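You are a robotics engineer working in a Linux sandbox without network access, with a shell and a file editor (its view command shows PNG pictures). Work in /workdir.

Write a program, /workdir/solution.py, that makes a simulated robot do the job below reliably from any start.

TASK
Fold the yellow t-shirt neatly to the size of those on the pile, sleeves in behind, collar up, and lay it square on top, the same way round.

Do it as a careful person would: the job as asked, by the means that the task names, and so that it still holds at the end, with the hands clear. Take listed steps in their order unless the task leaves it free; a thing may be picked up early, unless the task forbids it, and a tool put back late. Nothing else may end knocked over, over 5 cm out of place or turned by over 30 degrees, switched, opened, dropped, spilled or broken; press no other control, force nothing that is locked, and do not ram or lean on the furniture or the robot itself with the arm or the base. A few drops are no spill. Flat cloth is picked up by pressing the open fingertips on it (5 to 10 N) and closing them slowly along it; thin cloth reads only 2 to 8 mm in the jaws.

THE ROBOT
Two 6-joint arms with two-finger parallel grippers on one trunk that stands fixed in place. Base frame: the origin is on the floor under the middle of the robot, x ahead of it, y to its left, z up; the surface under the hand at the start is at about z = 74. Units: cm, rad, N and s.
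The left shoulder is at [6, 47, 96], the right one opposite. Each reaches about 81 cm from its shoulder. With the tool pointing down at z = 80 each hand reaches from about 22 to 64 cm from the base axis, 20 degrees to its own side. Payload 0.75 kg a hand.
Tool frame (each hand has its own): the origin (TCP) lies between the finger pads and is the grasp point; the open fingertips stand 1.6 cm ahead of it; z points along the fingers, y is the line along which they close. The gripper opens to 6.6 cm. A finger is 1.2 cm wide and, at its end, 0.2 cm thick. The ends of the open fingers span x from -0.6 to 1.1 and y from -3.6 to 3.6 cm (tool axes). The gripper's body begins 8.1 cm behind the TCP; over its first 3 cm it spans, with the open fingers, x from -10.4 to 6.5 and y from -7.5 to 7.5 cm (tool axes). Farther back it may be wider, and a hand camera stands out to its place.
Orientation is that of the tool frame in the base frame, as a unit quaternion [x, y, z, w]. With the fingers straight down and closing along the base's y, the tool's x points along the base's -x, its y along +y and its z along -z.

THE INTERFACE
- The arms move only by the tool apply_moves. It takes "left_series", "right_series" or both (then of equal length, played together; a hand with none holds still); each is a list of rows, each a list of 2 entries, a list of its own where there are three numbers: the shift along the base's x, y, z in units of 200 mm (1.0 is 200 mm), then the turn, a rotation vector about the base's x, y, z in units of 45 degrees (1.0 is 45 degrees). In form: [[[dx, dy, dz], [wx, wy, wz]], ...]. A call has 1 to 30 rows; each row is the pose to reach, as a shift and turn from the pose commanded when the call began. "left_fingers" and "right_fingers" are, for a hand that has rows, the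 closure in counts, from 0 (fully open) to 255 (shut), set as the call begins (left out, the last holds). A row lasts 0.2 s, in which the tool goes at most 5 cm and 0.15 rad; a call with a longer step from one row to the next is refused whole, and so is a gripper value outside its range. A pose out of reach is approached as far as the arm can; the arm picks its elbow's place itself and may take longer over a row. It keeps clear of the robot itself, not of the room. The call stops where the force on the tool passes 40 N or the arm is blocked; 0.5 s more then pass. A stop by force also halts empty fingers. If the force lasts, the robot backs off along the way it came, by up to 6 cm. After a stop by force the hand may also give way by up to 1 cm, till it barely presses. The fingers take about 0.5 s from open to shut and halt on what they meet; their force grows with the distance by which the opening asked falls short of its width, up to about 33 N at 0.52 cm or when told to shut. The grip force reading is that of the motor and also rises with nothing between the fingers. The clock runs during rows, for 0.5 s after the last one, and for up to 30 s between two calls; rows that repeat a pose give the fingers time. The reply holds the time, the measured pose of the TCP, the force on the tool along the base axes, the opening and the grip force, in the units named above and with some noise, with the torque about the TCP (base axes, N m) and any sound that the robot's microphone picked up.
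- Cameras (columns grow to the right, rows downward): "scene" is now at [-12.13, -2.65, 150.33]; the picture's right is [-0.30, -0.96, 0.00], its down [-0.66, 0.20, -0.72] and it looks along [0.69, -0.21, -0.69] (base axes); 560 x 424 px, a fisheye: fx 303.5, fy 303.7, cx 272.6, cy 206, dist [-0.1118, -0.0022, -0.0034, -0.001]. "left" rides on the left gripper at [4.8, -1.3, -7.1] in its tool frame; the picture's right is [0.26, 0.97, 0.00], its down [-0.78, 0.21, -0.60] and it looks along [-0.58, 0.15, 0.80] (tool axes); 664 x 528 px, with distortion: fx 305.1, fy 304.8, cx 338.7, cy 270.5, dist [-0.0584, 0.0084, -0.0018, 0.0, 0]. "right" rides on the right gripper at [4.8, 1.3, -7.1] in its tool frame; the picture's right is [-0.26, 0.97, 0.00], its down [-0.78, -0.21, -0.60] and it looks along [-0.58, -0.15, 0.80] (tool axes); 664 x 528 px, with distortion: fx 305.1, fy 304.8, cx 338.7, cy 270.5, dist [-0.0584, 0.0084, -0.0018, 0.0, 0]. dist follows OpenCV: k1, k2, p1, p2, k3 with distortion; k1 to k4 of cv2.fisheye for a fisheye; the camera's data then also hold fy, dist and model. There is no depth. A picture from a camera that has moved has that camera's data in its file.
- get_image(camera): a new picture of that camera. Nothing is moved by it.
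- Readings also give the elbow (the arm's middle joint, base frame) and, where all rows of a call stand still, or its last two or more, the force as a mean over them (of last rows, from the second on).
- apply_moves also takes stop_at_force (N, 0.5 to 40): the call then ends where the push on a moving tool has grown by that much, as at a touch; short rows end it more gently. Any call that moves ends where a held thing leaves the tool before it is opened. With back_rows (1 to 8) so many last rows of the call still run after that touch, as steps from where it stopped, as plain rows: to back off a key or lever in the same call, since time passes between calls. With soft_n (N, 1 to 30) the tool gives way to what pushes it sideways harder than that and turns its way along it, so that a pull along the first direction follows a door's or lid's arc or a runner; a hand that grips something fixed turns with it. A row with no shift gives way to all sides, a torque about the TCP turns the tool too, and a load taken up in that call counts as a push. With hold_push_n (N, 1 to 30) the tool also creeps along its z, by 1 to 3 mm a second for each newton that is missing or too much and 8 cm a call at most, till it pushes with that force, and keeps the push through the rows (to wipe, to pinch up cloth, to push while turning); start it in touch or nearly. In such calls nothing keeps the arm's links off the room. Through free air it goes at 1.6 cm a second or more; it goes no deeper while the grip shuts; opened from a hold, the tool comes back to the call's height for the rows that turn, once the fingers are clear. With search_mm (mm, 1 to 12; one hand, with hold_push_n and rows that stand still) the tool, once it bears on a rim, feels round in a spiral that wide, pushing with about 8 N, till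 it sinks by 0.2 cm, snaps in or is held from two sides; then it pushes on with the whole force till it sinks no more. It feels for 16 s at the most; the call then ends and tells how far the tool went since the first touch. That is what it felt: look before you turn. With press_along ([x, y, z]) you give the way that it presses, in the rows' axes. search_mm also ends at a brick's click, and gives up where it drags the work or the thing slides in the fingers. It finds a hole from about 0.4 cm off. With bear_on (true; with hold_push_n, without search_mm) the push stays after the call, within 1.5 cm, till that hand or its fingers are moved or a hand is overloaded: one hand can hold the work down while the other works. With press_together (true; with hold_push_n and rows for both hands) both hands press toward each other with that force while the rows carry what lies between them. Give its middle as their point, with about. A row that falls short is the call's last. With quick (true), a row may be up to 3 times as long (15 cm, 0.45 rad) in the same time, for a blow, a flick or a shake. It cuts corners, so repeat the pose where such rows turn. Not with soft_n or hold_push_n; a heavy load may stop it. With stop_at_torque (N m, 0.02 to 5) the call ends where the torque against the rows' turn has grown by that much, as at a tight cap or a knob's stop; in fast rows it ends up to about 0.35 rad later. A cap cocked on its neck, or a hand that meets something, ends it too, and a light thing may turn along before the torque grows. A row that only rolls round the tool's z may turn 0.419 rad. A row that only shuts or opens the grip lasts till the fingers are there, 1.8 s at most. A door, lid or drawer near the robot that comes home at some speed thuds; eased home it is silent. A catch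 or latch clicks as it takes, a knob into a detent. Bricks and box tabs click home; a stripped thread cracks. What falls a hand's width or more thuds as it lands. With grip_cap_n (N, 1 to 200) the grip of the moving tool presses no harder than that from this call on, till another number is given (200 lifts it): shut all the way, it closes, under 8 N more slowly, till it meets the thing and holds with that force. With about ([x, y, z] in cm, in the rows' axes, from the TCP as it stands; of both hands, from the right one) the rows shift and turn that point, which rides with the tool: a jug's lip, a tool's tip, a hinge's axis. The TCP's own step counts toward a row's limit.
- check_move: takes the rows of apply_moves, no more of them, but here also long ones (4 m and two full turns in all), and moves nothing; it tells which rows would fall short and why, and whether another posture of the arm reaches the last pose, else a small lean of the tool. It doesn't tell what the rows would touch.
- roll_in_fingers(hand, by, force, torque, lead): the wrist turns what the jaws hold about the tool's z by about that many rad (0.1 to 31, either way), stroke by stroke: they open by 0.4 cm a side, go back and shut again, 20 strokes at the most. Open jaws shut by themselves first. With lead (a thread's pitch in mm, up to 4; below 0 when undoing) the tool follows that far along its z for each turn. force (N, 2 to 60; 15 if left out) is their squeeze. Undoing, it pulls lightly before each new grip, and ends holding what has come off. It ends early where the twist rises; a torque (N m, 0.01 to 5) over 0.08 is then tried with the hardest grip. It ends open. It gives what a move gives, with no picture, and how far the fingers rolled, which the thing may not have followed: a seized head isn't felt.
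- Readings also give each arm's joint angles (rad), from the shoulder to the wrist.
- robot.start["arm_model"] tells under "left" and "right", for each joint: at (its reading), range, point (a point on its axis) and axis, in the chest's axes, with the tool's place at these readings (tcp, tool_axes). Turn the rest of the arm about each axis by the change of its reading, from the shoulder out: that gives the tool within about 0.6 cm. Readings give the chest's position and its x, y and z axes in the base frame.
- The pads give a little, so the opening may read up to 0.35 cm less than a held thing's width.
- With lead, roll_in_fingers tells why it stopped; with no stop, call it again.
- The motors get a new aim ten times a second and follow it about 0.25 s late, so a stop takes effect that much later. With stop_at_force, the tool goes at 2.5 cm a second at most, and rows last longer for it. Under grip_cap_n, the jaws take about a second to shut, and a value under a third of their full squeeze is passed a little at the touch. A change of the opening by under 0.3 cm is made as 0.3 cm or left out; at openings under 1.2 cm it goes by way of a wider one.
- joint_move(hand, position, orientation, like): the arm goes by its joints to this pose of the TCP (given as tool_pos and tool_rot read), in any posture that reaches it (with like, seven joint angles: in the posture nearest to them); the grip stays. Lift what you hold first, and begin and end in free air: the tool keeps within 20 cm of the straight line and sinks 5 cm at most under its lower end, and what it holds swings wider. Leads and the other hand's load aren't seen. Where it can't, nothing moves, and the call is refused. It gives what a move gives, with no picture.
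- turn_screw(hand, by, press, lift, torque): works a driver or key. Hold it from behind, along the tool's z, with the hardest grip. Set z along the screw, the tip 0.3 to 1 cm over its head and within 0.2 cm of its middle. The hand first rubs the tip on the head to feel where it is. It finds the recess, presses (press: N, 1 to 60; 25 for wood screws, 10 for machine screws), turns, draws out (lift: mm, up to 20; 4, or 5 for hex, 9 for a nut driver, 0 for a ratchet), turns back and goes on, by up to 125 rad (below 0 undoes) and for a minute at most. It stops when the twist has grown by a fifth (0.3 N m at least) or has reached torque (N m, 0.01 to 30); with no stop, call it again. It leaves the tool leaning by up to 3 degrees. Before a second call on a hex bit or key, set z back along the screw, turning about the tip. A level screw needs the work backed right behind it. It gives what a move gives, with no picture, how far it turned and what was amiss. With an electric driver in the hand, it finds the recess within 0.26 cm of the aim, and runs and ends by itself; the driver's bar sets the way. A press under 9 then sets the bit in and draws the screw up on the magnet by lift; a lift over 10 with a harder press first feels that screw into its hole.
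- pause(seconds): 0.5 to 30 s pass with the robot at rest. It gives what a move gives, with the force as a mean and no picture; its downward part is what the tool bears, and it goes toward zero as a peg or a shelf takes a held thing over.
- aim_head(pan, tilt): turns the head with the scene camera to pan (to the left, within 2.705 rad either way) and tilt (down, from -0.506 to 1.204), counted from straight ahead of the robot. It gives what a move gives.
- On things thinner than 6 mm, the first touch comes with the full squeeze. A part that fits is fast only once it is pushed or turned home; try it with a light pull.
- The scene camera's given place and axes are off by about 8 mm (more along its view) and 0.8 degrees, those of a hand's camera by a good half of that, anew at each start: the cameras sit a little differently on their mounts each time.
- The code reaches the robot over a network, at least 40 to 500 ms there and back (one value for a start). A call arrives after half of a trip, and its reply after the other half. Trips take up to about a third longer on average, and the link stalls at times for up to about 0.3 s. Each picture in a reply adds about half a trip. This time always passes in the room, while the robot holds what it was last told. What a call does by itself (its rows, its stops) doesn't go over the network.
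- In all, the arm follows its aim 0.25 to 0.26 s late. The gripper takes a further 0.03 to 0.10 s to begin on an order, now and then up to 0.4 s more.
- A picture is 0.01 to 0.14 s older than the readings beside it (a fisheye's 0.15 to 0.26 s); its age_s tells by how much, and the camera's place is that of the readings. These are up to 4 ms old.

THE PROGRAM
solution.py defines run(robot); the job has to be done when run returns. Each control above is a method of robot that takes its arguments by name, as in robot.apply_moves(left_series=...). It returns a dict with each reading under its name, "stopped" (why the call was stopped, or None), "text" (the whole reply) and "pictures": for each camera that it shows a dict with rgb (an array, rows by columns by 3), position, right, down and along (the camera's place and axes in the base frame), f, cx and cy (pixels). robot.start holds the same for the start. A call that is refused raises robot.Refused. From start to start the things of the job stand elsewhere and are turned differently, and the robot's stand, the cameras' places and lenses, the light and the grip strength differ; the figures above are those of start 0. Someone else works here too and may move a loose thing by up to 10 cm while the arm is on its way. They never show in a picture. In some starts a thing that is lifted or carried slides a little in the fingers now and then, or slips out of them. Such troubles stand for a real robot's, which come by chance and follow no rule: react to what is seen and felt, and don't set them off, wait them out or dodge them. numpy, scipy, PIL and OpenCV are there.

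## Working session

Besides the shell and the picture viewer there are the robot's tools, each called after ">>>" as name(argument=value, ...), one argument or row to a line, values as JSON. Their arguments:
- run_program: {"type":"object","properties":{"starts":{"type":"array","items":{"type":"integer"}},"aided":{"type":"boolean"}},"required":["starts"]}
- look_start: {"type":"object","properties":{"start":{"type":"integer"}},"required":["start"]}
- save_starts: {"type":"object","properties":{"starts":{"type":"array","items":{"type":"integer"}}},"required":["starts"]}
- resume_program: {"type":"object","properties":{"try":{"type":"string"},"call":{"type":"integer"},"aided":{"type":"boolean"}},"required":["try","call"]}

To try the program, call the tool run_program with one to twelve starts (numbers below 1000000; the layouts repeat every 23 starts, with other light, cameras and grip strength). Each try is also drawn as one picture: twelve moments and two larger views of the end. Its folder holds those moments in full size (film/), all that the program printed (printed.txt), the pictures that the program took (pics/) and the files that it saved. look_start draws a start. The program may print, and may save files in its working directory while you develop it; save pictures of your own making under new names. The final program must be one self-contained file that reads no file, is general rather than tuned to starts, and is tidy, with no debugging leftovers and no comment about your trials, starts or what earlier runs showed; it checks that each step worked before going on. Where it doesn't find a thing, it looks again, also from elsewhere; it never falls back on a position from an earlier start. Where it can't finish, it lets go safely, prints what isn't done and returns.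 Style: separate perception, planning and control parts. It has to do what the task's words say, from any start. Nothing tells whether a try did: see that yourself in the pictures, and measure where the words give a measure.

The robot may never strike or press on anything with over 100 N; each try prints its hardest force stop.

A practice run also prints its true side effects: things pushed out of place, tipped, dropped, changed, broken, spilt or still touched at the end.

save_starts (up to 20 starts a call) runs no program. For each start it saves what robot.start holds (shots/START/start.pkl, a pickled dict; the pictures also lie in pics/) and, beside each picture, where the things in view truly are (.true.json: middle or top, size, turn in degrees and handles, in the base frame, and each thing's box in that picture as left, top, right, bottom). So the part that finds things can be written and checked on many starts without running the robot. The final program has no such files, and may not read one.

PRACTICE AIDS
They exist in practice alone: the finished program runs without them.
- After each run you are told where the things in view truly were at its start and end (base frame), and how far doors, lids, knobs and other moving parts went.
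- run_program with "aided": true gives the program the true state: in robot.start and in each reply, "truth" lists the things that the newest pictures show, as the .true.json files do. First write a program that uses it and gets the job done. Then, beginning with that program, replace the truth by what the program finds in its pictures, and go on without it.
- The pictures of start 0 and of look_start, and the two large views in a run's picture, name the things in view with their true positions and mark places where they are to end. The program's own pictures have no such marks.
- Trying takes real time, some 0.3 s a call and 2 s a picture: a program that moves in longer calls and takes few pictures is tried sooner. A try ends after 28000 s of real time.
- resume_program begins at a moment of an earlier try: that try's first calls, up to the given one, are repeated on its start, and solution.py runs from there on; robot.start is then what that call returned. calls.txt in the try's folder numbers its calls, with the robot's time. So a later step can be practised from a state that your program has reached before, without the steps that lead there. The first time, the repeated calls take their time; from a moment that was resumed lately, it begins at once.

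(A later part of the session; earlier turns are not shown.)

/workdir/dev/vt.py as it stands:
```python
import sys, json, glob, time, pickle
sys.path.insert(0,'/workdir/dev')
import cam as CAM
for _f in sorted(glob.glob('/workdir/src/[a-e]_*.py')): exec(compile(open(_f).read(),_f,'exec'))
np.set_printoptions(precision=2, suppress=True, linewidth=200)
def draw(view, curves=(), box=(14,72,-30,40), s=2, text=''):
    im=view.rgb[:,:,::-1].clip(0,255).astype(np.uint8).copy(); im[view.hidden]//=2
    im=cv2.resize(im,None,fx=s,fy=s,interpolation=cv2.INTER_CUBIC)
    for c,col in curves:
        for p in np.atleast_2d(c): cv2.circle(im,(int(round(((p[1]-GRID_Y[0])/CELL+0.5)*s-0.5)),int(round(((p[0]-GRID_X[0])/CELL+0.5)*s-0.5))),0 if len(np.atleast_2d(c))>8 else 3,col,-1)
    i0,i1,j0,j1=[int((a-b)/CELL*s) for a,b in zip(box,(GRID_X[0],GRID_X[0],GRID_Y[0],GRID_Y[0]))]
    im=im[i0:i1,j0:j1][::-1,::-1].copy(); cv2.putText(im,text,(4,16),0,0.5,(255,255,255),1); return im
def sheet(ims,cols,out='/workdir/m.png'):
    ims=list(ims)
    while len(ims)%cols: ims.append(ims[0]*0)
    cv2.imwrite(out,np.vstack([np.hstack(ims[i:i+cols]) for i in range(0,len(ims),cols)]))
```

```bash
cd /workdir; cat src/e_job.py
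```

```text
# ---------------------------------------------------------------- the job

class Job:
    PUSHER = 'right'
    # The head's pan and tilt and the hands' place out of its view: as a rule, and for looking again.
    VANTAGES = (((0.0, 0.9), (38, 40, 102)), ((-0.35, 0.8), (30, 46, 108)), ((0.35, 0.8), (30, 46, 108)))

    def __init__(self, robot):
        self.robot, self.hands = robot, Hands(robot)
        self.arms = self.hands.arms
        self.gaze, self.correction, self.heading = None, np.zeros(6), None
        self.pile, self.home, self.pile_outline, self.pile_level = None, None, outline_of(FOLDED), TABLE + 3.3

    def aim(self, gaze):
        if gaze != self.gaze:
            self.robot.aim_head(pan=gaze[0], tilt=gaze[1])
            self.gaze = gaze

    def camera(self):
        return Camera(self.robot.get_image(camera='scene')['pictures']['scene'], self.correction)

    def look(self, yaws, find):
        """What find makes of a picture with both hands out of the way, turned as they are needed next."""
        for gaze, place in self.VANTAGES:
            self.aim(gaze)
            self.hands.travel({h: Pose(np.multiply(place, (1, SIDE[h], 1)), yaw) for h, yaw in zip(HANDS, yaws)}, 5)
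            try:
                return find(self.camera())
            except Trouble as trouble:
                reason = trouble
        raise reason

    def see_pile(self, camera):
        self.pile = find_pile(TopView(camera, self.pile_level), self.pile_outline, self.pile)
        return self.pile

    def calibrate(self):
        """Find how the head's camera sits and how far the joints are off, from where it shows the fingertips."""
        upright = {h: arm.tip_shifts(Pose([40, SIDE[h] * 20, 82], 0)) for h, arm in self.arms.items()}
        sightings = []
        for gaze, _ in self.VANTAGES:
            self.aim(gaze)
            for poses in tour_for_calibration():
                self.hands.follow([(poses, 4.5), (poses, 4.5)], opening=0)
                camera = self.camera()
                for h, arm in self.arms.items():
                    pixel = find_fingertip(camera, arm.pose)
                    if pixel is not None:
                        sightings.append((h, camera.picture, arm.pose.p + arm.pose.rotation.apply([0.3, 0, -0.2]), arm.tip_shifts(arm.pose), pixel))
            if len(sightings) >= 5:
                break
        self.correction, offsets = fit_calibration(sightings, upright)
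        for h, arm in self.arms.items():
            arm.calibrate(offsets[h])

    def fold(self, yaws, plan, lies_smooth=None):
        """Look, pinch where the plan says unless something has moved meanwhile, try the hold, carry and let go.

        Only in the last tries will a pinch do that has missed a layer.
        """
        def survey(camera):
            view = TopView(camera)
            return view, plan(camera, view)

        for tries_left in range(6, 0, -1):
            view, fold = self.look(yaws, survey)
            if not self.hands.hover(fold.grips, fold.opening) or TopView(self.camera()).new_cloth(view) > 15:
                continue
            way = self.hands.pick_up(fold, fold.thickness if tries_left > 3 else Hands.HELD)
            if way:
                arrived, laying = self.hands.carry(way), way[-1 - fold.laying:]
                for _ in range(3):
                    if not arrived or not fold.laying or lies_smooth(TopView(self.camera()), fold.heading):
                        break
                    arrived = self.hands.carry(laying[::-1]) and self.hands.carry(laying)
                self.hands.release(fold.outward, fold.loosening)
                if arrived:
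                    self.heading = fold.heading
                    return fold
        raise Trouble('the cloth could not be pinched up and held')

    def turn_over(self):
        def plan(camera, view):
            shirt = find_shirt(view, range(-180, 180, 6))
            inside = HALF_WIDTH - TurnOver.ASIDE
            hem = {h: find_hem_corner(view, shirt, SIDE[h], inside, LENGTH).at(0, -SIDE[h] * inside) for h in HANDS}
            if min(point[0] for point in hem.values()) < DrawOut.HEM_AT - 0.6:
                return DrawOut(self.arms, shirt, hem)
            return TurnOver(self.arms, shirt, hem, self.see_pile(camera))

        if not any(isinstance(self.fold((-90, 90), plan, left_shoulder_is_smooth), TurnOver) for _ in range(4)):
            raise Trouble('the hem could not be drawn into reach')

    def fold_left_side(self):
        def plan(_, view):
            shirt = find_face_up(view, self.heading)
            collar = find_collar(view, shirt)
            hem = find_hem_corner(view, shirt, 1, HALF_WIDTH - CREASE_AT_HEM[1], FACE_UP_LENGTH)
            return FirstSide(self.arms, collar.moved(-shoulder_droop(view, collar, 1)), hem)

        def lies_smooth(view, _):
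            return lies_flat_beside(view, self.arms['right'].pose.p[:2], self.arms['left'].pose.p[:2])

        self.fold((self.heading - 180, self.heading), plan, lies_smooth)

    def fold_right_side(self):
        def plan(_, view):
            shirt = find_face_up(view, self.heading, (1,))
            check_folded_under(view, shirt, 1)
            collar = shirt.moved(0, shirt.local(find_collar(view, shirt).origin)[1])
            hem = find_hem_corner(view, shirt, -1, HALF_WIDTH - CREASE_AT_HEM[-1], FACE_UP_LENGTH)
            return SecondSide(self.arms, collar.moved(-shoulder_droop(view, collar, -1), left_excess(view, collar)), hem)

        self.fold((self.heading, self.heading + 150), plan)

    def fetch_pile(self):
        def survey(camera):
            view = TopView(camera, TABLE + 1)
            check_folded_under(view, find_strip(view, self.heading), -1)
            return self.see_pile(camera)

        self.home = self.look((self.heading, self.pile.heading + 90), survey)
        self.slide_pile(lambda pile: OntoPile.misplacement(self.arms, pile))

    def lay_on_pile(self):
        def plan(camera, _):
            return OntoPile(self.arms, find_strip(TopView(camera, TABLE + 1), self.heading), self.see_pile(camera), self.home)

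        self.fold((self.heading, self.heading), plan)
        self.pile_level += 0.7
        self.pile_outline = self.look((self.heading, self.pile.heading - 90), lambda camera: outline_about(TopView(camera, self.pile_level), self.pile))

    def return_pile(self):
        if self.home is not None:
            self.slide_pile(lambda pile: np.abs(self.home.offset(pile)) / [1, 1, 4] - 1.6)

    def slide_pile(self, misplacement):
        """Push the pile, a stretch at a time, till it is misplaced no more. How the fingers sat on a side in one push serves the next."""
        arm, sides = self.arms[self.PUSHER], {0: (10.2, 0), 90: (9.1, 0), 180: (9.8, 0), -90: (8.9, 0)}
        for count in range(8):
            if misplacement(self.pile).max() < 0.3 * max(0, count - 2):
                break
            push = plan_push(arm, self.pile, misplacement, sides)
            if push is None:
                break
            travel, before = push.length if push.length < 14 else min(18, 0.65 * push.length), self.pile
            fingers = self.hands.shove(arm, push.stroke(travel))
            self.pile = push.pile_after(travel)
            ahead = self.look((self.arms['left'].goal.yaw, arm.goal.yaw), self.see_pile).moved(turn=push.way)
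            if np.linalg.norm(ahead.origin - before.origin) > 1.5:
                sides[push.way] = (np.clip(-ahead.local(fingers.p[:2])[0], 8.5, 11.5), np.clip(wrap(fingers.yaw - ahead.heading), -10, 10))
            else:
                sides[push.way] = (push.depth - 0.8, push.twist)
        if misplacement(self.pile).max() > 2:
            raise Trouble('the pile could not be pushed to its place')

    def inspect(self):
        """Look down on the pile with a hand's camera."""
        self.hands.travel({self.PUSHER: Pose(xyz(self.pile.at(1.5), 106), self.pile.heading, -20 * self.pile.u)}, OPEN)
        picture = self.robot.get_image(camera=self.PUSHER)['pictures'][self.PUSHER]
        check_on_pile(TopView(Camera(picture), TABLE + PILE_HEIGHT + 1.5), self.pile)

    def let_go(self):
        """Set down what the hands may still hold, and take them clear."""
        holding = [h for h, arm in self.arms.items() if 0.1 < arm.width < 1.5]
        if holding:
            self.hands.follow([({h: pose.at(min(pose.p[2], TABLE + PILE_HEIGHT + 3)) for h, pose in self.hands.goals(holding).items()}, 2)])
            self.hands.release({h: np.zeros(2) for h in holding}, OPEN)
        self.hands.travel({h: Pose(np.multiply(self.VANTAGES[0][1], (1, SIDE[h], 1)), pose.yaw) for h, pose in self.hands.goals().items()}, 5)


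def run(robot):
    job = Job(robot)

    def carry_out(*steps):
        """Do the steps in their order; where one fails, let go and tell what is left undone."""
        for i, (_, step) in enumerate(steps):
            try:
                step()
            except (Trouble, robot.Refused) as trouble:
                print(f'Not done: {", ".join(name for name, _ in steps[i:])} ({trouble}).')
                job.let_go()
                return False
        return True

    laid = carry_out(('finding the hands in the picture', job.calibrate), ('turning the shirt face up', job.turn_over),
                     ('folding its left side under', job.fold_left_side), ('folding its right side under', job.fold_right_side),
                     ('bringing the pile into reach', job.fetch_pile), ('laying the shirt on the pile', job.lay_on_pile))
    carry_out(('sliding the pile back', job.return_pile))
    if laid:
        carry_out(('making the shirt lie neat and square', job.inspect))
```

```bash
cd /workdir; cat dev/w16.py; cat dev/tail.py; T=END M=3 python dev/t12.py 052; for s in 513 516 517 519 503 502 514 530 531 532 533 534; do echo == $s; grep -E "STOP|flat|excess|smooth" runs/052_start$s/log.txt | cut -c1-220; done
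```

```text
USE_TRUTH = False
def variant(v):
    OntoPile.SLANT = (0.15, 0.3, 0.45)[v % 3]
    return dict(V=v)
#---
wrapf(Hands, 'pick_up', lambda r, self, fold, t: STATE.update(fold=fold, n=0))
def hang(r, self, way, **k):
    if isinstance(STATE.get('fold'), OntoPile) and STATE['n'] is not None:
        STATE['n'] += 1
        if STATE['n'] in (1, 3, 4, 6):
            STATE['job'].camera(); s, _ = true_things(); l, r = (self.arms[h].pose.p for h in HANDS)
            f = Frame((l + r)[:2] / 2, self.arms['left'].goal.yaw + 90)
            if s: log('hang', STATE['n'], 'z %.1f %.1f' % (l[2], r[2]), f.local(l[:2]), *[np.r_[f.local(q[:2]), q[2] - l[2]] for q in s['own_corners'] + [s['neck']]])
wrapf(Hands, 'follow', hang)


# ================= development only
import traceback
np.set_printoptions(precision=1, suppress=True, linewidth=200)
STATE = {'clock': 0, 'truth': None, 'pic': -1, 'calls': 0}
def log(*a):
    with open('log.txt', 'a') as f: print(f"[{STATE['clock']:.0f} c{STATE['calls']}]", *a, file=f)

class Proxy:
    def __init__(self, robot): self._r = robot; self.start = robot.start; self.Refused = robot.Refused
    def __getattr__(self, name):
        f = getattr(self._r, name)
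        def call(**kw):
            r = f(**kw); STATE['calls'] += 1; STATE['clock'] = r.get('clock', STATE['clock'])
            if name == 'get_image' and r.get('truth'): STATE['truth'] = r['truth']
            return r
        return call

def true_things():
    t = STATE['truth'] or []
    shirt = [x for x in t if x['name'] == 'yellow t-shirt']
    slabs = sorted([x for x in t if x['name'] != 'yellow t-shirt' and 'shirt' in x['name']], key=lambda x: -x['centre'][2])
    return (shirt[0] if shirt else None), slabs

def fs(f): return f'({f.origin[0]:.1f},{f.origin[1]:.1f},{f.heading:.0f})'
def wrapf(owner, name, after):
    f = owner[name] if isinstance(owner, dict) else getattr(owner, name)
    def g(*a, **k):
        r = f(*a, **k); after(r, *a, **k); return r
    if isinstance(owner, dict): owner[name] = g
    else: setattr(owner, name, g)

def state(hands):
    return ' | '.join(f"{h[0]} {a.pose.p} e{a.pose.p - a.goal.p} y{a.pose.yaw:.0f} l{np.hypot(*a.pose.lean):.0f} w{a.width}" for h, a in hands.arms.items())
def on_shirt(r, *a, **k):
    s, _ = true_things()
    log('shirt', fs(r), 'share %.2f' % STATE['share'], *(['neck err', r.moved(-0.7).local(s['neck'][:2]), 'top', s['top_z'], 'hem', r.local(np.array(s['own_corners'])[:2, :2]).ravel()] if s else []))
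    if s: log('tips', r.local(np.array(s['own_corners'])[2:, :2]).ravel())
def on_pile(r, *a, **k):
    _, slabs = true_things()
    log('pile', fs(r), *[f"true {r.offset(Frame(s['centre'][:2], s['yaw'] + 90))}" for s in slabs])
G = globals()
wrapf(G, 'find_shirt', on_shirt); wrapf(G, 'find_pile', on_pile)
def on_collar(r, *a):
    s, _ = true_things(); log('collar', fs(r), *(['neck err', r.moved(-0.7).local(s['neck'][:2])] if s else []))
wrapf(G, 'find_collar', on_collar); wrapf(G, 'find_strip', on_collar)
wrapf(G, 'find_hem_corner', lambda r, v, shirt, *a: log('corner', shirt.local(r.origin)))
wrapf(Hands, 'spread', lambda r, self, hands, *a: log('spread', hands))
wrapf(Hands, 'pick_up', lambda r, self, fold, t: log('picked', type(fold).__name__, bool(r), *[a.width for a in self.arms.values()]))
wrapf(TopView, 'fit', lambda r, *a: STATE.update(share=r[1]))
wrapf(Hands, 'shove', lambda r, self, arm, stroke: (log('shoved', r.p, round(r.yaw), 'aim', stroke[-1].p)))
wrapf(G, 'plan_push', lambda p, *a: log('push', p and f'way {p.way} len {p.length:.1f} drift {p.drift:.0f} turn {p.bend * p.length:.0f} aside {p.aside:.1f} side {np.array(a[-1][p.way])}'))
wrapf(Hands, 'play', lambda r, self, *a, **k: r and log('STOP', r.replace('out of reach, approached as far as the arm can', '')[:150], state(self)))
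wrapf(Hands, 'pinch', lambda r, self, *a: log('pinch', state(self)))
wrapf(Hands, 'carry', lambda r, self, *a: log('laid', r, state(self)))
wrapf(TopView, 'new_cloth', lambda r, *a: r > 2 and log('new cloth', r))


def onplane(cam, uv, z):
    p = cam.picture; K = np.array([[p['f'], 0, p['cx']], [0, p['fy'], p['cy']], [0, 0, 1]])
    n = cv2.fisheye.undistortPoints(np.asarray(uv, float).reshape(-1, 1, 2), K, np.array(p['dist'], float)).reshape(-1, 2)
    d = np.c_[n, np.ones(len(n))] @ cam.axes
    return cam.place + d * ((z - cam.place[2]) / d[:, 2:])

def truth_correction(pic, t):
    cam0 = Camera(pic); v = TopView(cam0); sp = np.array([.8, .8, .8, .014, .014, .014])
    c = np.array(t['own_corners'])[:, :2]; tf = Frame((c[0] + c[1]) / 2, bearing(c[1] - c[0]) - 90).moved(LENGTH)
    o = outline_of(PATTERN); o = o[v.sample(v.hidden, tf.at(*o.T)) < 0.5]; o = o[tf.at(*o.T)[:, 0] > 25]
    P = np.c_[tf.at(*o.T), np.full(len(o), 74.55)]
    res = lambda x: np.r_[v.sample(v.depth, onplane(cam0, Camera(pic, x * sp).pixel(P), v.z)[:, :2]) / 0.8, x]
    x = np.zeros(6)
    for f in (3, 0.7): x = least_squares(res, x, 0.05, loss='soft_l1', f_scale=f).x
    return x * sp

def on_calibrated(r, job):
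    if USE_TRUTH:
        pic = job.look((-90, 90), lambda c: c).picture; s, _ = true_things()
        if s:
            x = truth_correction(pic, s); P = np.array([[30, 10, 74.5], [55, 10, 74.5], [37, -17, 74.5], [45, -45, 74.5]])
            d = onplane(Camera(pic, job.correction), Camera(pic, x).pixel(P), 74.5) - P
            log('calibration error', d[:, :2].ravel(), 'raw', (onplane(Camera(pic), Camera(pic, x).pixel(P), 74.5) - P)[:, :2].ravel())
            np.save('corr_true.npy', x)
            
    np.save('corr.npy', job.correction)
wrapf(Job, 'calibrate', on_calibrated)
wrapf(G, 'fit_calibration', lambda r, s, u: log('calibrated', len(s), r[0] * [1, 1, 1, 57, 57, 57], *[np.degrees(o) for o in r[1].values()]))
def on_outline(r, view, frame):
    s, slabs = true_things(); log('outline', r.min(0), r.max(0))
    if s:
        top = Frame(slabs[0]['centre'][:2], slabs[0]['yaw'] + 90)
        log('packet neck', top.local(s['neck'][:2]), 'centre', top.local(s['centre'][:2]), 'corners', top.local(np.array(s['corners'])[:, :2]).ravel(), 'hem', top.local(np.array(s['own_corners'])[:2, :2]).ravel(), 'top', s['top_z'], 'pile moved', frame.offset(top))
wrapf(G, 'outline_about', on_outline)

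def close_up(job, name='close'):
    hands, p = job.hands, job.pile
    hands.travel({'right': Pose(xyz(p.at(1.5), 106), p.heading, -20 * p.u)}, OPEN)
    hands.stay(['right'], 1)
    pic = job.robot.get_image(camera='right')['pictures']['right']; arm = hands.arms['right']; r = arm.reply
    import pickle
    pickle.dump(dict(pic=pic, read=(r['right_tool_pos'], r['right_tool_rot']), true=(arm.pose.tcp, arm.pose.rotation.as_quat()), things=true_things(), pile=(*p.origin, p.heading)), open(name + '.pkl', 'wb'))

def packet(tag):
    s, slabs = true_things()
    if s and slabs:
        top = Frame(slabs[0]['centre'][:2], slabs[0]['yaw'] + 90)
        log(tag, 'neck', top.local(s['neck'][:2]), 'centre', top.local(s['centre'][:2]), 'corners', top.local(np.array(s['corners'])[:, :2]).ravel(), 'hem', top.local(np.array(s['own_corners'])[:2, :2]).ravel(), 'top', s['top_z'])
        return s, top
    return None, None

wrapf(G, 'lies_flat_beside', lambda r, *a: log('flat', r))
wrapf(G, 'left_excess', lambda r, *a: log('excess', round(r, 2)))
wrapf(G, 'left_shoulder_is_smooth', lambda r, *a: log('smooth', r))
wrapf(G, 'shoulder_droop', lambda r, *a: log('droop', round(r, 2)))
wrapf(Job, '__init__', lambda r, self, robot: STATE.update(job=self))
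plain_run = run
def run(robot):
    pan = robot.start['head pan, tilt']
    v = min(KEYS, key=lambda e: abs(e[0] - pan[0]) + abs(e[1] - pan[1]))[2]
    G.update(variant(v)); log('variant', v, variant(v))
    try:
        plain_run(Proxy(robot)); job = STATE['job']
        close_up(job); job.look((-60, job.arms['right'].goal.yaw), job.see_pile); packet('END')
    except Exception:
        log('Traceback', traceback.format_exc()[-200:] if 'Trouble' in traceback.format_exc() else traceback.format_exc()[-700:])
052 V start far near  farc nearc neckv necku nearu  sL    sR   hemL  hemR  hemu   top
  0 513  17.2  14.5  -0.1   0.2   0.1   9.3  -9.9   1.4  -0.4   2.9  -5.7   3.4  82.4
  3 519  17.5  15.2   2.8   0.5   4.4  10.5  -9.8   4.0  -3.2   5.9  -6.0   4.8  82.2
  6 514  18.7  13.7   0.7   1.5   2.6  10.3  -9.3  -0.3  -2.5   5.1  -4.7   6.4  81.7
  9 532  19.5  14.7  -0.4   1.1  -0.3   9.3  -9.8   2.6  -0.8   4.0  -4.8   5.0  82.1
  1 516  17.7  13.2  -0.7   0.5  -0.3   9.9  -9.7   0.8  -0.5   3.6  -5.4   5.2  82.3
  4 503  20.6  14.9   1.1   0.4   1.4  10.5  -9.8   2.1  -0.4   3.4  -4.6   5.0  82.0
  7 530  17.6  14.3  -0.3  -0.1  -0.7  10.3  -9.6   2.4   0.5   5.1  -1.5   6.3  81.8
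 10 533  14.5  14.0   0.9   0.0  -1.2   9.7  -9.4   2.4  -0.9   5.0  -6.0   4.1  82.6
  2 517  18.7  14.9   0.2   0.4   0.1   9.5  -9.8   2.4  -1.9   6.9  -5.0   4.8  82.1
  5 502  18.7  15.9   1.2   0.1   0.4   9.7  -9.9   5.0  -2.3   7.1  -5.8   4.5  82.7
  8 531  18.3  15.0  -0.2   0.4  -1.1   9.6 -10.0   2.4  -1.7   5.8  -5.3   5.3  81.8
 11 534  19.8  16.4  -0.3   0.2   0.5   9.9  -9.8   3.8  -1.9   5.4  -6.4   5.2  81.9
med  0   18.1  14.6   0.3   0.8   1.4   9.8  -9.8   2.0  -1.6   4.5  -5.2   4.9  82.2
med  1   17.6  14.2   0.3   0.2  -0.5  10.1  -9.6   2.2  -0.5   4.3  -5.0   5.1  82.2
med  2   18.7  15.4   0.0   0.3   0.2   9.6  -9.9   3.1  -1.9   6.3  -5.5   5.0  82.0
== 513
[58 c34] smooth False
[79 c43] smooth False
[99 c52] smooth False
[155 c79] flat True
[166 c84] excess -0.65
== 516
[65 c34] smooth True
[104 c53] flat True
[115 c58] excess 0.26
== 517
[58 c34] smooth True
[94 c53] flat True
[104 c58] excess -0.26
== 519
[33 c22] STOP left hand : row 15 (row 15: the arm would meet the robot's body; short by 0.3 cm and 0.0 rad) l [25.8 21.4 75.2] e[0. 0. 0.] y-91 l1 w3.05 | r [27.1 -4.5 74.4] e[0. 0. 0.] y90 l1 w2.98
[55 c34] smooth True
[90 c53] flat True
[99 c58] excess -0.39
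== 503
[42 c24] smooth True
[78 c43] flat True
[88 c48] excess -1.3
[214 c128] STOP right hand : row 13 (row 13: joint 5 at its end (1 is at the shoulder); short by 0.5 cm and 0.035 rad) l [ 38.   40.1 102.1] e[-0.   0.1  0.1] y15 l0 w4.96 | r [ 48.2 -48.1 105.4] e[0. 0. 0.] y-2 l21 w6.5
== 502
[42 c24] smooth True
[76 c43] flat True
[86 c48] excess -0.13
== 514
[43 c24] smooth True
[80 c43] flat True
[90 c48] excess -1.3
== 530
[61 c34] smooth True
[98 c53] flat True
[108 c58] excess -0.13
[154 c85] STOP stopped in row 3 (right hand): the force on the tool passed its limit at 40 N (the readings are from after the stop); the commanded pose is now the me l [ 38.5  39.5 104.3] e[ 0.5 -0.5  2.3] y18 l2 w5.04 |
== 531
[43 c24] smooth True
[82 c43] flat True
[92 c48] excess -1.3
[269 c150] STOP right hand : row 12 (row 12: joint 5 at its end (1 is at the shoulder); short by 0.4 cm and 0.017 rad) l [ 37.9  40.1 101.6] e[-0.1  0.1 -0.4] y27 l1 w4.95 | r [ 44.7 -26.8 105.1] e[0. 0. 0.] y30 l20 w6.5
== 532
[23 c12] STOP left hand : row 15 (row 15: the arm would meet the robot's body; short by 1.0 cm and 0.0 rad) l [26.   7.6 75.4] e[0. 0. 0.] y-90 l1 w3.0 | r [ 25.9 -19.3  74.6] e[0. 0. 0.] y90 l1 w2.96
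[50 c24] smooth True
[93 c43] flat True
[104 c48] excess -0.39
== 533
[20 c12] STOP right hand : row 14 (row 14: the arm would meet the robot's body; short by 0.5 cm and 0.0 rad) l [26.2  8.1 74.8] e[0. 0. 0.] y-91 l1 w2.98 | r [ 25.5 -19.   74.9] e[0. 0. 0.] y90 l1 w2.94
[44 c24] smooth True
[82 c43] flat True
[93 c48] excess 0.8
[128 c67] STOP stopped in row 3 (right hand): the force on the tool passed its limit at 40 N (the readings are from after the stop); the commanded pose is now the me l [ 38.2  39.5 103.9] e[ 0.2 -0.5  1.9] y14 l2 w5.02 |
== 534
[48 c24] smooth True
[89 c43] flat True
[100 c48] excess -1.3
```

```bash
cd /workdir; python dev/cu.py 052; cat dev/t12.py; ls runs/052_start513
```

```text
"""t12.py runs : packet table"""
import sys,re,glob,os,numpy as np
M=int(os.environ.get("M",2))
num=lambda s:np.array(list(map(float,s.split())))
for r in sys.argv[1:]:
  R=[]
  for d in sorted(glob.glob(f'/workdir/runs/{r}_start*')):
    try:
        L=open(d+'/log.txt').read().splitlines(); V=int([l for l in L if '] variant' in l][0].split()[3])
        pk=[l for l in L if re.search(r'\] (%s) '%os.environ.get('T','before|packet'),l)][0]; g=lambda k:num(re.search(k+r' \[(.*?)\]',pk)[1])
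        sh=num([l for l in L if '] shirt' in l][-1].split('hem [')[1][:-1])
        C=g('corners').reshape(4,2); far=np.sort(C[C[:,0]>0][:,1]); near=np.sort(C[C[:,0]<0][:,1])
        R.append((V,int(d.split('start')[1]),np.diff(far)[0],np.diff(near)[0],far.mean(),near.mean(),g('neck')[1],g('neck')[0],C[C[:,0]<0][:,0].mean(),*sh[1::2],*g('hem')[1::2],g('hem')[::2].mean(),float(re.search(r'top (\S+)',pk)[1])))
    except Exception as e: print(d[-11:],type(e).__name__)
  R=np.array(sorted(R,key=lambda r:(r[0]%M,r[0])))
  print(r,'V start far near  farc nearc neckv necku nearu  sL    sR   hemL  hemR  hemu   top')
  for x in R: print('%3d %3d '%tuple(x[:2])+' '.join('%5.1f'%y for y in x[2:]))
  for m in range(M): print('med ',m,' '+' '.join('%5.1f'%y for y in np.median(R[R[:,0]%M==m][:,2:],0)))
calls.txt
close.pkl
corr.npy
film
film.png
log.txt
pics
printed.txt
solution.py
```

View /workdir/m.png

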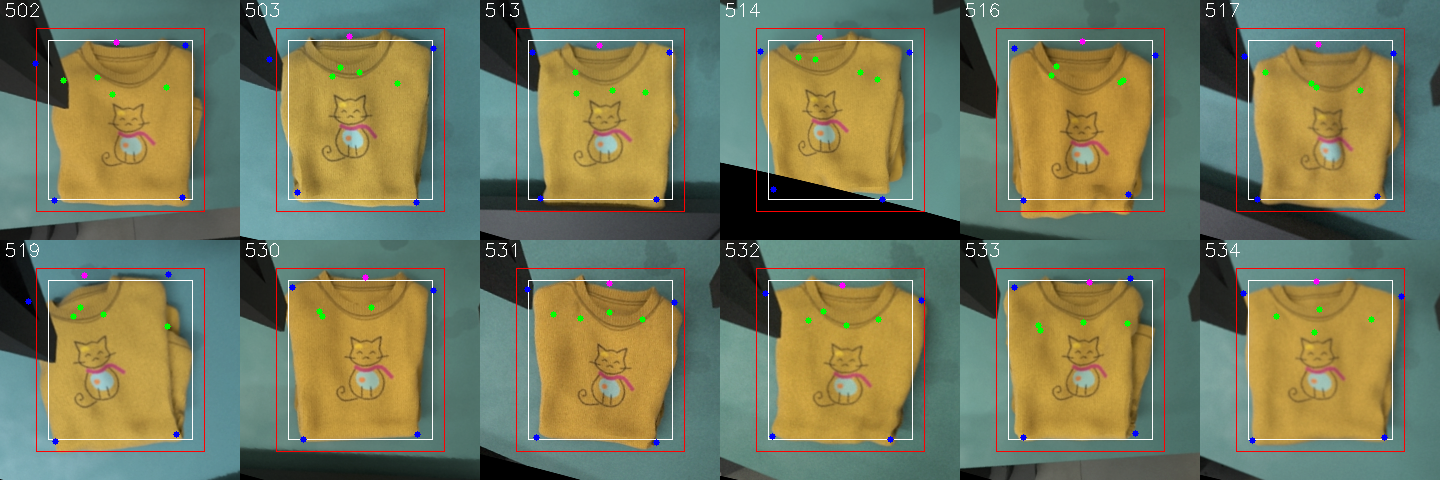

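```bash
cd /workdir; cat dev/seq.py; python dev/seq.py 12 runs/052_start519 runs/052_start514 runs/052_start533; cat runs/052_start519/log.txt | cut -c1-260
```

```text
"""seq.py first count dir... : scene pictures without hands over the shirt, seen from above"""
from vt import *
import os
ims=[]
for d in sys.argv[2:]:
    d='/workdir/runs/'+d; fs=sorted(glob.glob(d+'/pics/*_scene.png'),key=lambda f:int(os.path.basename(f).split('_')[0]))[5:]
    row=[]
    for f in fs:
        try: v=TopView(Camera(CAM.load(f)))
        except Trouble: continue
        m=(v.xy[...,0]>24)&(v.xy[...,0]<60)&(abs(v.xy[...,1]-5)<25)
        if v.hidden[m].mean()<0.03:
            v.rgb=v.rgb*1.4; row.append(draw(v,box=(16,70,-16,40),s=1.35,text=d[-3:]+' '+os.path.basename(f)[:3]))
    n=int(sys.argv[1]); ims+=(row+[row[0]*0]*n)[:n]
sheet(ims,int(sys.argv[1]))
[0 c0] variant 3 {'V': 3}
[11 c9] calibrated 8 [ 0.5  0.3 -0.3 -0.4  0.5  0.3] [-2.2 -0.4  0.7  5.  -0.5 -0. ] [-0.1  0.  -0.   0.1  0.2 -0. ]
[14 c11] shirt (59.3,8.8,0) share 0.85 neck err [-0.   0.2] top 74.8 hem [-39.3 -14.8 -39.2  15.4]
[14 c11] tips [ -8.6  23.2  -8.7 -22.8]
[14 c11] corner [-37.7  15. ]
[14 c11] corner [-39.2 -14.9]
[21 c15] pinch l [31.2 20.2 74.1] e[0. 0. 0.] y-90 l1 w0.7 | r [31.2 -2.6 74.4] e[0. 0. 0.] y90 l1 w0.42
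[22 c16] picked DrawOut True 0.35 0.4
[24 c17] laid True l [33.2 20.2 75.3] e[ 0.1 -0.  -0. ] y-90 l0 w0.35 | r [34.6 -2.8 75.9] e[ 0.  -0.   0.3] y90 l0 w0.4
[29 c21] shirt (57.5,8.5,-1) share 0.70 neck err [0.  0.2] top 77.8 hem [-30.9 -15.3 -32.4  14.6]
[29 c21] tips [ -8.5  23.3  -9.  -22.6]
[29 c21] corner [-32.7  14.1]
[29 c21] corner [-31.3 -15. ]
[29 c21] pile (39.4,-27.5,-10) true [ 0.   0.  -0.4] true [ 0.5 -0.7 -3.4]
[33 c22] STOP left hand : row 15 (row 15: the arm would meet the robot's body; short by 0.3 cm and 0.0 rad) l [25.8 21.4 75.2] e[0. 0. 0.] y-91 l1 w3.05 | r [27.1 -4.5 74.4] e[0. 0. 0.] y90 l1 w2.98
[37 c25] pinch l [26.1 21.2 74.1] e[0. 0. 0.] y-91 l0 w0.22 | r [27.4 -4.4 74.4] e[0. 0. 0.] y89 l0 w0.28
[38 c26] picked TurnOver True 0.22 0.28
[55 c33] laid True l [63.6  3.4 75.8] e[-0.   0.1 -0.1] y-150 l39 w0.2 | r [ 40.7 -10.   75.6] e[-0.1 -0.1 -0.3] y30 l1 w0.26
[55 c34] shirt (32.0,25.6,127) share 0.78 neck err [ 0.  -1.6] top 76.7 hem [-33.5  15.7 -36.3 -13. ]
[55 c34] tips [ -9.7 -23.5  -5.2  19.7]
[55 c34] collar (33.4,26.5,128) neck err [0.1 0. ]
[55 c34] droop 0.0
[55 c34] smooth True
[62 c38] shirt (33.5,26.7,122) share 0.93 neck err [-0.1  0.2] top 76.3 hem [-37.1  14.3 -38.2 -14.2]
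[62 c38] tips [ -7.8 -22.4  -7.2  21.1]
[62 c38] collar (33.5,26.9,121) neck err [-0.2  0.3]
[62 c38] corner [-38.4  14.5]
[62 c38] droop 0.86
[70 c42] pinch l [29.  17.8 74.3] e[0. 0. 0.] y-56 l8 w0.35 | r [45.8 -6.8 74.4] e[0. 0. 0.] y124 l0 w0.33
[72 c43] picked FirstSide True 0.35 0.32
[90 c52] laid True l [56.3 23.3 75. ] e[-0.2 -0.2 -0.4] y-163 l1 w0.34 | r [27.6 14.5 75.2] e[-0.  -0.2 -0.1] y17 l20 w0.32
[90 c53] flat True
[99 c58] shirt (62.4,17.8,14) share 0.76 neck err [-0.6  0.5] top 76.6 hem [-38.    3.7 -38.1 -14. ]
[99 c58] tips [ -9.5 -21.6  -8.6  -0.7]
[99 c58] collar (62.8,18.4,23) neck err [-1.1  0.4]
[99 c58] corner [-38.6 -14.3]
[99 c58] droop 0.0
[99 c58] excess -0.39
[108 c62] pinch l [60.   8.1 74.8] e[0. 0. 0.] y9 l42 w0.41 | r [29.7  3.1 74.5] e[0. 0. 0.] y194 l6 w0.53
[109 c63] picked SecondSide True 0.39 0.32
[116 c67] laid True l [59.8  8.9 75.4] e[-0.1  0.  -0.2] y9 l42 w0.39 | r [29.5  3.2 75.1] e[-0.2 -0.2 -0.2] y195 l6 w0.32
[123 c71] shirt (62.6,17.1,15) share 0.79 neck err [-0.7  0.4] top 76.8 hem [-38.2   4.  -36.5  -3.2]
[123 c71] tips [-5.5  2.6 -9.  -0.6]
[123 c71] collar (61.9,16.8,13) neck err [0.  0.5]
[123 c71] pile (39.3,-27.5,-10) true [ 0.1  0.  -0.4] true [ 0.5 -0.7 -3.4]
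[123 c71] push way 90 len 11.8 drift 1 turn 13 aside -2.0 side [9.1 0. ]
[135 c79] shoved [ 42.4 -24.7  74.7] 93 aim [ 42.3 -24.7  74.9]
[137 c81] pile (40.0,-14.9,2) true [ 0.   0.1 -0.1] true [ 0.7 -0.8 -2.1]
[140 c83] shirt (62.6,17.1,15) share 0.79 neck err [-0.7  0.4] top 76.8 hem [-38.2   4.  -36.6  -3.2]
[140 c83] tips [-5.5  2.7 -9.1 -0.5]
[140 c83] collar (61.9,16.8,13) neck err [-0.   0.5]
[140 c83] pile (40.0,-14.9,2) true [ 0.   0.1 -0.2] true [ 0.7 -0.8 -2.2]
[148 c87] pinch l [42.5 14.9 74.7] e[0. 0. 0.] y-77 l42 w0.63 | r [44.1  9.7 75.2] e[0. 0. 0.] y92 l42 w0.57
[149 c88] picked OntoPile True 0.6 0.55
[151 c90] hang 1 z 95.6 95.2 [-0.  3.] [ -1.1   6.5 -15.7] [ -0.4  -5.4 -15.2] [  0.9   3.4 -16.2] [ -0.9   1.4 -14.2] [  2.7   4.2 -18.2]
[156 c93] hang 3 z 99.6 101.0 [0.1 2.9] [ -0.4   3.5 -16.4] [ -0.6  -6.1 -13.3] [  1.9   1.8 -15. ] [ -0.1  -0.2 -14.3] [  2.8   1.4 -18. ]
[157 c95] hang 4 z 96.5 96.8 [0.  3.3] [ -0.7   4.8 -16.4] [ -0.8  -6.2 -14.4] [  1.3   3.  -15.5] [ -0.7   0.7 -14.4] [  2.2   3.1 -18.4]
[161 c98] hang 6 z 80.8 81.8 [0.2 3.3] [12.7  5.1 -2.3] [11.  -6.7 -0.9] [13.6  4.  -1.3] [13.   1.3 -2.6] [17.6  3.1 -2.9]
[161 c98] laid True l [ 32.7 -11.2  80.8] e[0.2 0.3 0.1] y-88 l42 w0.6 | r [ 32.5 -17.8  81.8] e[-0.2 -0.1  0.6] y92 l42 w0.55
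[170 c103] outline [-10.1 -10. ] [12.  11.6]
[170 c103] packet neck [10.4  3.6] centre [-0.7  1.1] corners [ 7.4 11.5 -9.6  7.6 -9.5 -7.4 10.2 -6.9] hem [ 5.4  5.7  3.9 -6.1] top 82.0 pile moved [ 0.   0.1 -0.2]
[170 c103] push way -90 len 13.0 drift 0 turn -10 aside 1.3 side [8.9 0. ]
[183 c112] shoved [ 41.9 -19.5  74.9] -98 aim [ 41.9 -19.3  74.9]
[186 c114] pile (38.2,-29.6,-12) true [ 0.3 -0.3 -1.7] true [ 0.6  0.7 -3.7]
[186 c114] push way 90 len 2.6 drift -3 turn 1 aside -0.2 side [9.1 0. ]
[199 c121] shoved [ 37.3 -35.8  75.1] 79 aim [ 37.3 -36.   74.9]
[201 c123] pile (39.4,-25.8,-15) true [ 0.4 -0.3  0.6] true [ 0.6  0.2 -1.4]
[201 c123] push way -90 len 2.1 drift -0 turn 3 aside -2.5 side [10.7  4.3]
[214 c130] shoved [ 38.7 -16.9  75.1] -97 aim [ 38.6 -16.9  74.9]
[216 c132] pile (39.0,-27.3,-11) true [ 0.4 -0.4 -0.9] true [ 0.7  0.3 -2.9]
[220 c134] pile (39.0,-26.6,-8) true [ 0.4 -1.1 -4.3] true [ 0.7 -0.4 -6.3]
[220 c134] outline [-10.6 -10. ] [11.   9.3]
[220 c134] packet neck [10.5  4.4] centre [-0.5  1.4] corners [  7.3  11.5 -10.2   8.1  -9.3  -7.1  10.7  -6. ] hem [ 5.5  5.9  4.1 -6. ] top 82.2 pile moved [ 0.4 -1.1 -4.3]
[225 c139] pile (39.0,-27.3,-11) true [ 0.4 -0.4 -0.8] true [ 0.7  0.3 -2.8]
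[225 c139] END neck [10.5  4.4] centre [-0.5  1.4] corners [  7.3  11.5 -10.2   8.1  -9.3  -7.1  10.7  -6. ] hem [ 5.5  5.9  4.1 -6. ] top 82.2Traceback (most recent call last):
  File "/workdir/dev/seq.py", line 14, in <module>
    n=int(sys.argv[1]); ims+=(row+[row[0]*0]*n)[:n]
                                   ~~~^^^
IndexError: list index out of range
```

View /workdir/m.png

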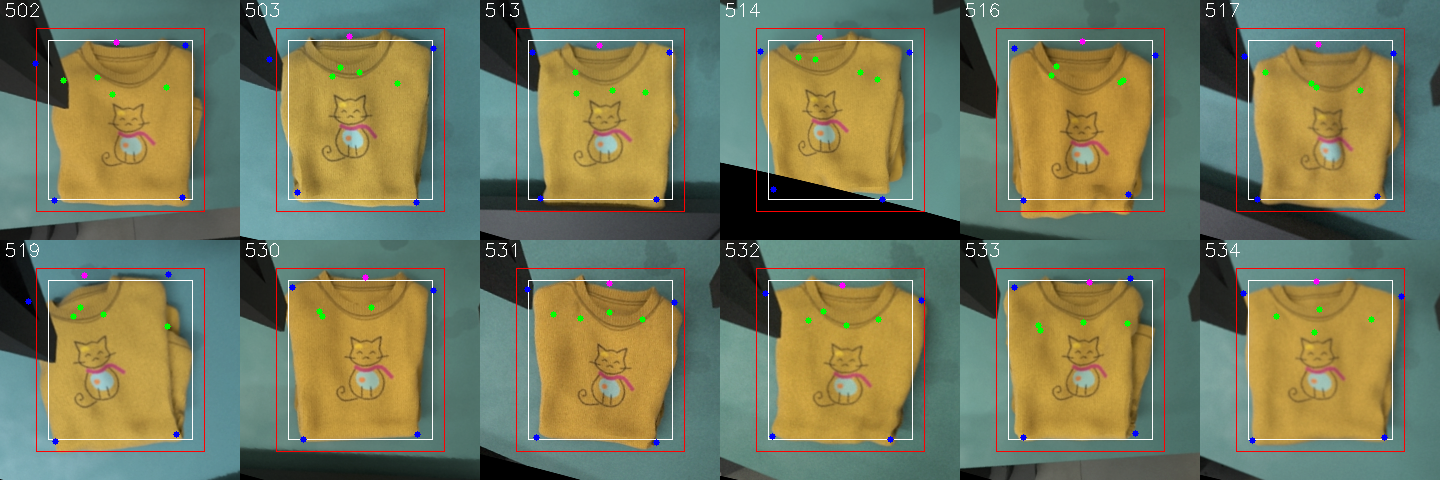

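```bash
cd /workdir; python dev/seq.py 4 052_start519 052_start514 052_start533 052_start503; for s in 513 516 517 519 503 502 514 530 531 532 533 534; do echo == $s; grep -E "hang" runs/052_start$s/log.txt | cut -c1-220 | sed -n '1p;2p;4p'; done
```

```text
== 513
[299 c161] hang 1 z 95.9 95.2 [-0.2  2.9] [  0.2   2.5 -13.5] [ -1.7  -3.7 -15.2] [  2.    2.5 -14.3] [ -1.   -1.8 -13.5] [  3.4  -0.8 -17.4]
[304 c164] hang 3 z 99.5 100.5 [0.  3.1] [  0.4   1.4 -13.7] [ -1.3  -5.  -14. ] [  2.3   1.1 -13.8] [ -1.2  -2.8 -12.8] [  2.6  -2.2 -16.8]
[310 c169] hang 6 z 80.6 80.6 [-0.2  3.4] [11.   2.4 -1.6] [11.1 -6.2 -2.1] [13.5  2.6 -1. ] [11.4 -2.1 -2.3] [16.8 -0.3 -2.4]
== 516
[174 c89] hang 1 z 95.9 95.3 [-0.1  2.9] [ -1.4   3.7 -15.4] [ -2.1  -3.4 -17. ] [  0.4   2.3 -15.2] [ -0.2  -5.  -13.4] [  4.9   0.8 -17.8]
[179 c92] hang 3 z 99.2 100.7 [0.1 3.1] [ -1.6   1.5 -15.3] [ -1.7  -5.6 -15.1] [  1.5   0.4 -14.2] [ -0.5  -6.4 -12.3] [  3.4  -2.5 -17.1]
[186 c97] hang 6 z 81.5 81.4 [0.1 3.3] [12.9  3.  -3. ] [12.2 -6.  -2.8] [14.2  2.4 -2.5] [11.9 -5.7 -2.4] [17.2 -1.  -3.4]
== 517
[198 c116] hang 1 z 95.9 94.7 [-0.  3.] [  0.6   5.2 -16.7] [ -0.8  -3.3 -17.4] [ -0.5  -0.4 -16.2] [ -1.8  -0.5 -14.4] [  2.1   0.8 -17.8]
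[202 c119] hang 3 z 99.6 100.7 [0. 3.] [  0.3   2.7 -17.1] [ -0.9  -4.7 -15.2] [ -0.2  -0.9 -14.2] [ -2.3  -1.6 -14.2] [  3.2  -1.7 -16.9]
[208 c124] hang 6 z 81.3 81.1 [0.  3.3] [13.6  6.5 -2.9] [11.3 -5.6 -2.7] [12.5  0.5 -2.8] [11.9 -0.1 -3. ] [17.2 -0.5 -2.6]
== 519
[151 c90] hang 1 z 95.6 95.2 [-0.  3.] [ -1.1   6.5 -15.7] [ -0.4  -5.4 -15.2] [  0.9   3.4 -16.2] [ -0.9   1.4 -14.2] [  2.7   4.2 -18.2]
[156 c93] hang 3 z 99.6 101.0 [0.1 2.9] [ -0.4   3.5 -16.4] [ -0.6  -6.1 -13.3] [  1.9   1.8 -15. ] [ -0.1  -0.2 -14.3] [  2.8   1.4 -18. ]
[161 c98] hang 6 z 80.8 81.8 [0.2 3.3] [12.7  5.1 -2.3] [11.  -6.7 -0.9] [13.6  4.  -1.3] [13.   1.3 -2.6] [17.6  3.1 -2.9]
== 503
[159 c92] hang 1 z 95.7 95.2 [-0.1  2.9] [ -1.3   3.7 -15.7] [ -0.   -3.3 -15.6] [  1.1   1.9 -15.1] [ -1.2  -0.4 -15.4] [  3.1   1.4 -18.6]
[164 c95] hang 3 z 99.6 100.6 [0.  2.9] [ -1.1   0.3 -15.9] [ -1.3  -3.5 -14.2] [  1.6   0.4 -14.2] [ -1.8  -1.7 -15.5] [  4.2  -1.4 -17.9]
[169 c100] hang 6 z 80.9 81.3 [0.1 3.2] [13.   2.8 -2.2] [12.  -5.1 -2.3] [14.2  1.9 -1.7] [13.7 -0.5 -2.7] [18.1  0.6 -3.2]
== 502
[153 c91] hang 1 z 95.7 95.2 [-0.   3.1] [ -0.9   7.6 -15.3] [ -1.5  -4.5 -16. ] [  1.8   2.  -14.2] [ -1.1   1.1 -12.8] [  3.5   0.1 -17.5]
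[158 c94] hang 3 z 99.2 100.6 [0.  3.2] [ -1.1   4.6 -16.2] [ -1.6  -5.4 -14.1] [  1.5   0.3 -13. ] [ -1.1  -1.1 -12.7] [  1.3  -2.1 -16.8]
[164 c99] hang 6 z 80.7 81.1 [-0.1  3.2] [12.3  6.7 -2. ] [11.5 -6.  -1.5] [12.9  2.5 -1.4] [10.7  0.7 -2.2] [17.3 -0.3 -2.5]
== 514
[222 c124] hang 1 z 95.8 95.2 [-0.   2.8] [ -0.7   3.9 -16.7] [ -0.3  -5.7 -15.6] [  1.5   1.9 -16.1] [ -0.   -3.7 -14.4] [  3.5   2.2 -18.1]
[227 c127] hang 3 z 99.4 100.5 [0.1 3.1] [ -0.8   1.7 -17.3] [ -0.3  -7.3 -13.7] [  1.8   0.4 -14.8] [ -0.5  -4.9 -14.1] [  3.5  -1.1 -17.5]
[233 c132] hang 6 z 81.1 81.7 [0.1 3.1] [15.1  3.7 -2.4] [12.4 -6.4 -2.3] [14.9  1.4 -2.6] [13.2 -4.2 -2.9] [17.5  1.  -3.3]
== 530
[201 c115] hang 1 z 95.9 95.7 [-0.2  3. ] [ -1.9   6.1 -16.6] [ -0.6  -1.  -16.5] [  1.1   4.3 -13.5] [  0.3  -0.8 -15.1] [  2.6  -0.8 -18.6]
[205 c118] hang 3 z 99.5 100.4 [0. 3.] [ -0.6   2.5 -17.5] [ -1.4  -1.7 -15.8] [  2.    2.5 -13.3] [  0.2  -1.8 -15.1] [  1.7  -2.9 -18.1]
[211 c123] hang 6 z 81.9 81.1 [0.2 3.3] [13.4  4.9 -3.2] [14.1 -2.  -3.4] [13.3  4.3 -2.3] [14.2 -2.1 -3.2] [17.9 -1.3 -4.3]
== 531
[172 c95] hang 1 z 95.9 95.0 [0.1 3. ] [ -0.5   4.7 -15.6] [ -0.7  -3.9 -17.3] [  2.1   2.1 -14.8] [ -0.2  -2.9 -14.8] [  2.8  -0.3 -18.7]
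[177 c98] hang 3 z 99.2 100.0 [-0.  3.] [ -0.5   3.6 -15.8] [ -1.7  -5.3 -15.6] [  1.7   0.5 -13.6] [ -1.7  -3.2 -14.7] [  0.3  -2.3 -17.4]
[183 c103] hang 6 z 81.9 81.7 [0.2 3.1] [13.7  5.  -2.9] [12.7 -6.1 -3.3] [13.1  1.6 -2.1] [13.9 -2.1 -3.7] [17.5 -2.2 -3.7]
== 532
[187 c91] hang 1 z 95.7 96.4 [-0.2  2.9] [ -2.    4.  -16.2] [  0.1  -4.2 -16.2] [  2.5   1.3 -14.3] [ -1.1  -1.1 -14. ] [  3.3  -1.9 -17.6]
[193 c94] hang 3 z 99.3 100.7 [0. 3.] [ -2.3   1.4 -16.2] [  1.1  -5.3 -15.2] [  1.8   0.5 -13.9] [ -0.5  -2.2 -13.9] [  2.7  -3.1 -17.3]
[200 c99] hang 6 z 80.8 81.4 [0.1 3.3] [12.4  3.6 -2. ] [12.8 -5.3 -2.1] [13.9  1.5 -1.8] [12.1 -1.4 -2.4] [17.2 -1.1 -2.6]
== 533
[177 c98] hang 1 z 95.9 95.0 [-0.2  3.2] [ -1.9   5.8 -15.7] [ -0.4  -4.2 -17.5] [  1.2   3.6 -12.7] [ -1.5  -0.  -14.6] [  2.8  -1.3 -17.6]
[182 c101] hang 3 z 100.0 100.4 [-0.2  3. ] [ -1.    2.5 -16.5] [ -0.9  -5.4 -16.3] [  1.8   3.1 -12.6] [ -0.6  -1.8 -14.6] [  2.6  -3.3 -17.3]
[188 c106] hang 6 z 81.2 81.2 [-0.   3.2] [11.   4.6 -2.4] [12.2 -6.2 -2. ] [11.6  4.9 -1.4] [12.5 -0.8 -2.9] [16.9 -1.4 -2.9]
== 534
[162 c79] hang 1 z 95.9 94.4 [-0.   3.2] [ -0.4   5.5 -15.6] [ -0.3  -6.9 -16.5] [  0.3  -0.1 -16.2] [ -1.1   0.6 -13. ] [  2.5   1.9 -17.8]
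[168 c82] hang 3 z 99.4 100.3 [0.1 3.1] [ -0.3   4.3 -15.8] [ -0.6  -7.6 -14.3] [  0.1  -1.6 -14.5] [ -0.9  -0.3 -13. ] [  2.3  -0.8 -17. ]
[175 c87] hang 6 z 80.9 81.3 [0.2 3.2] [12.6  5.  -2.5] [12.  -7.3 -2.4] [13.3 -0.8 -2.1] [10.7 -0.1 -2.6] [16.8 -0.3 -2.7]
```

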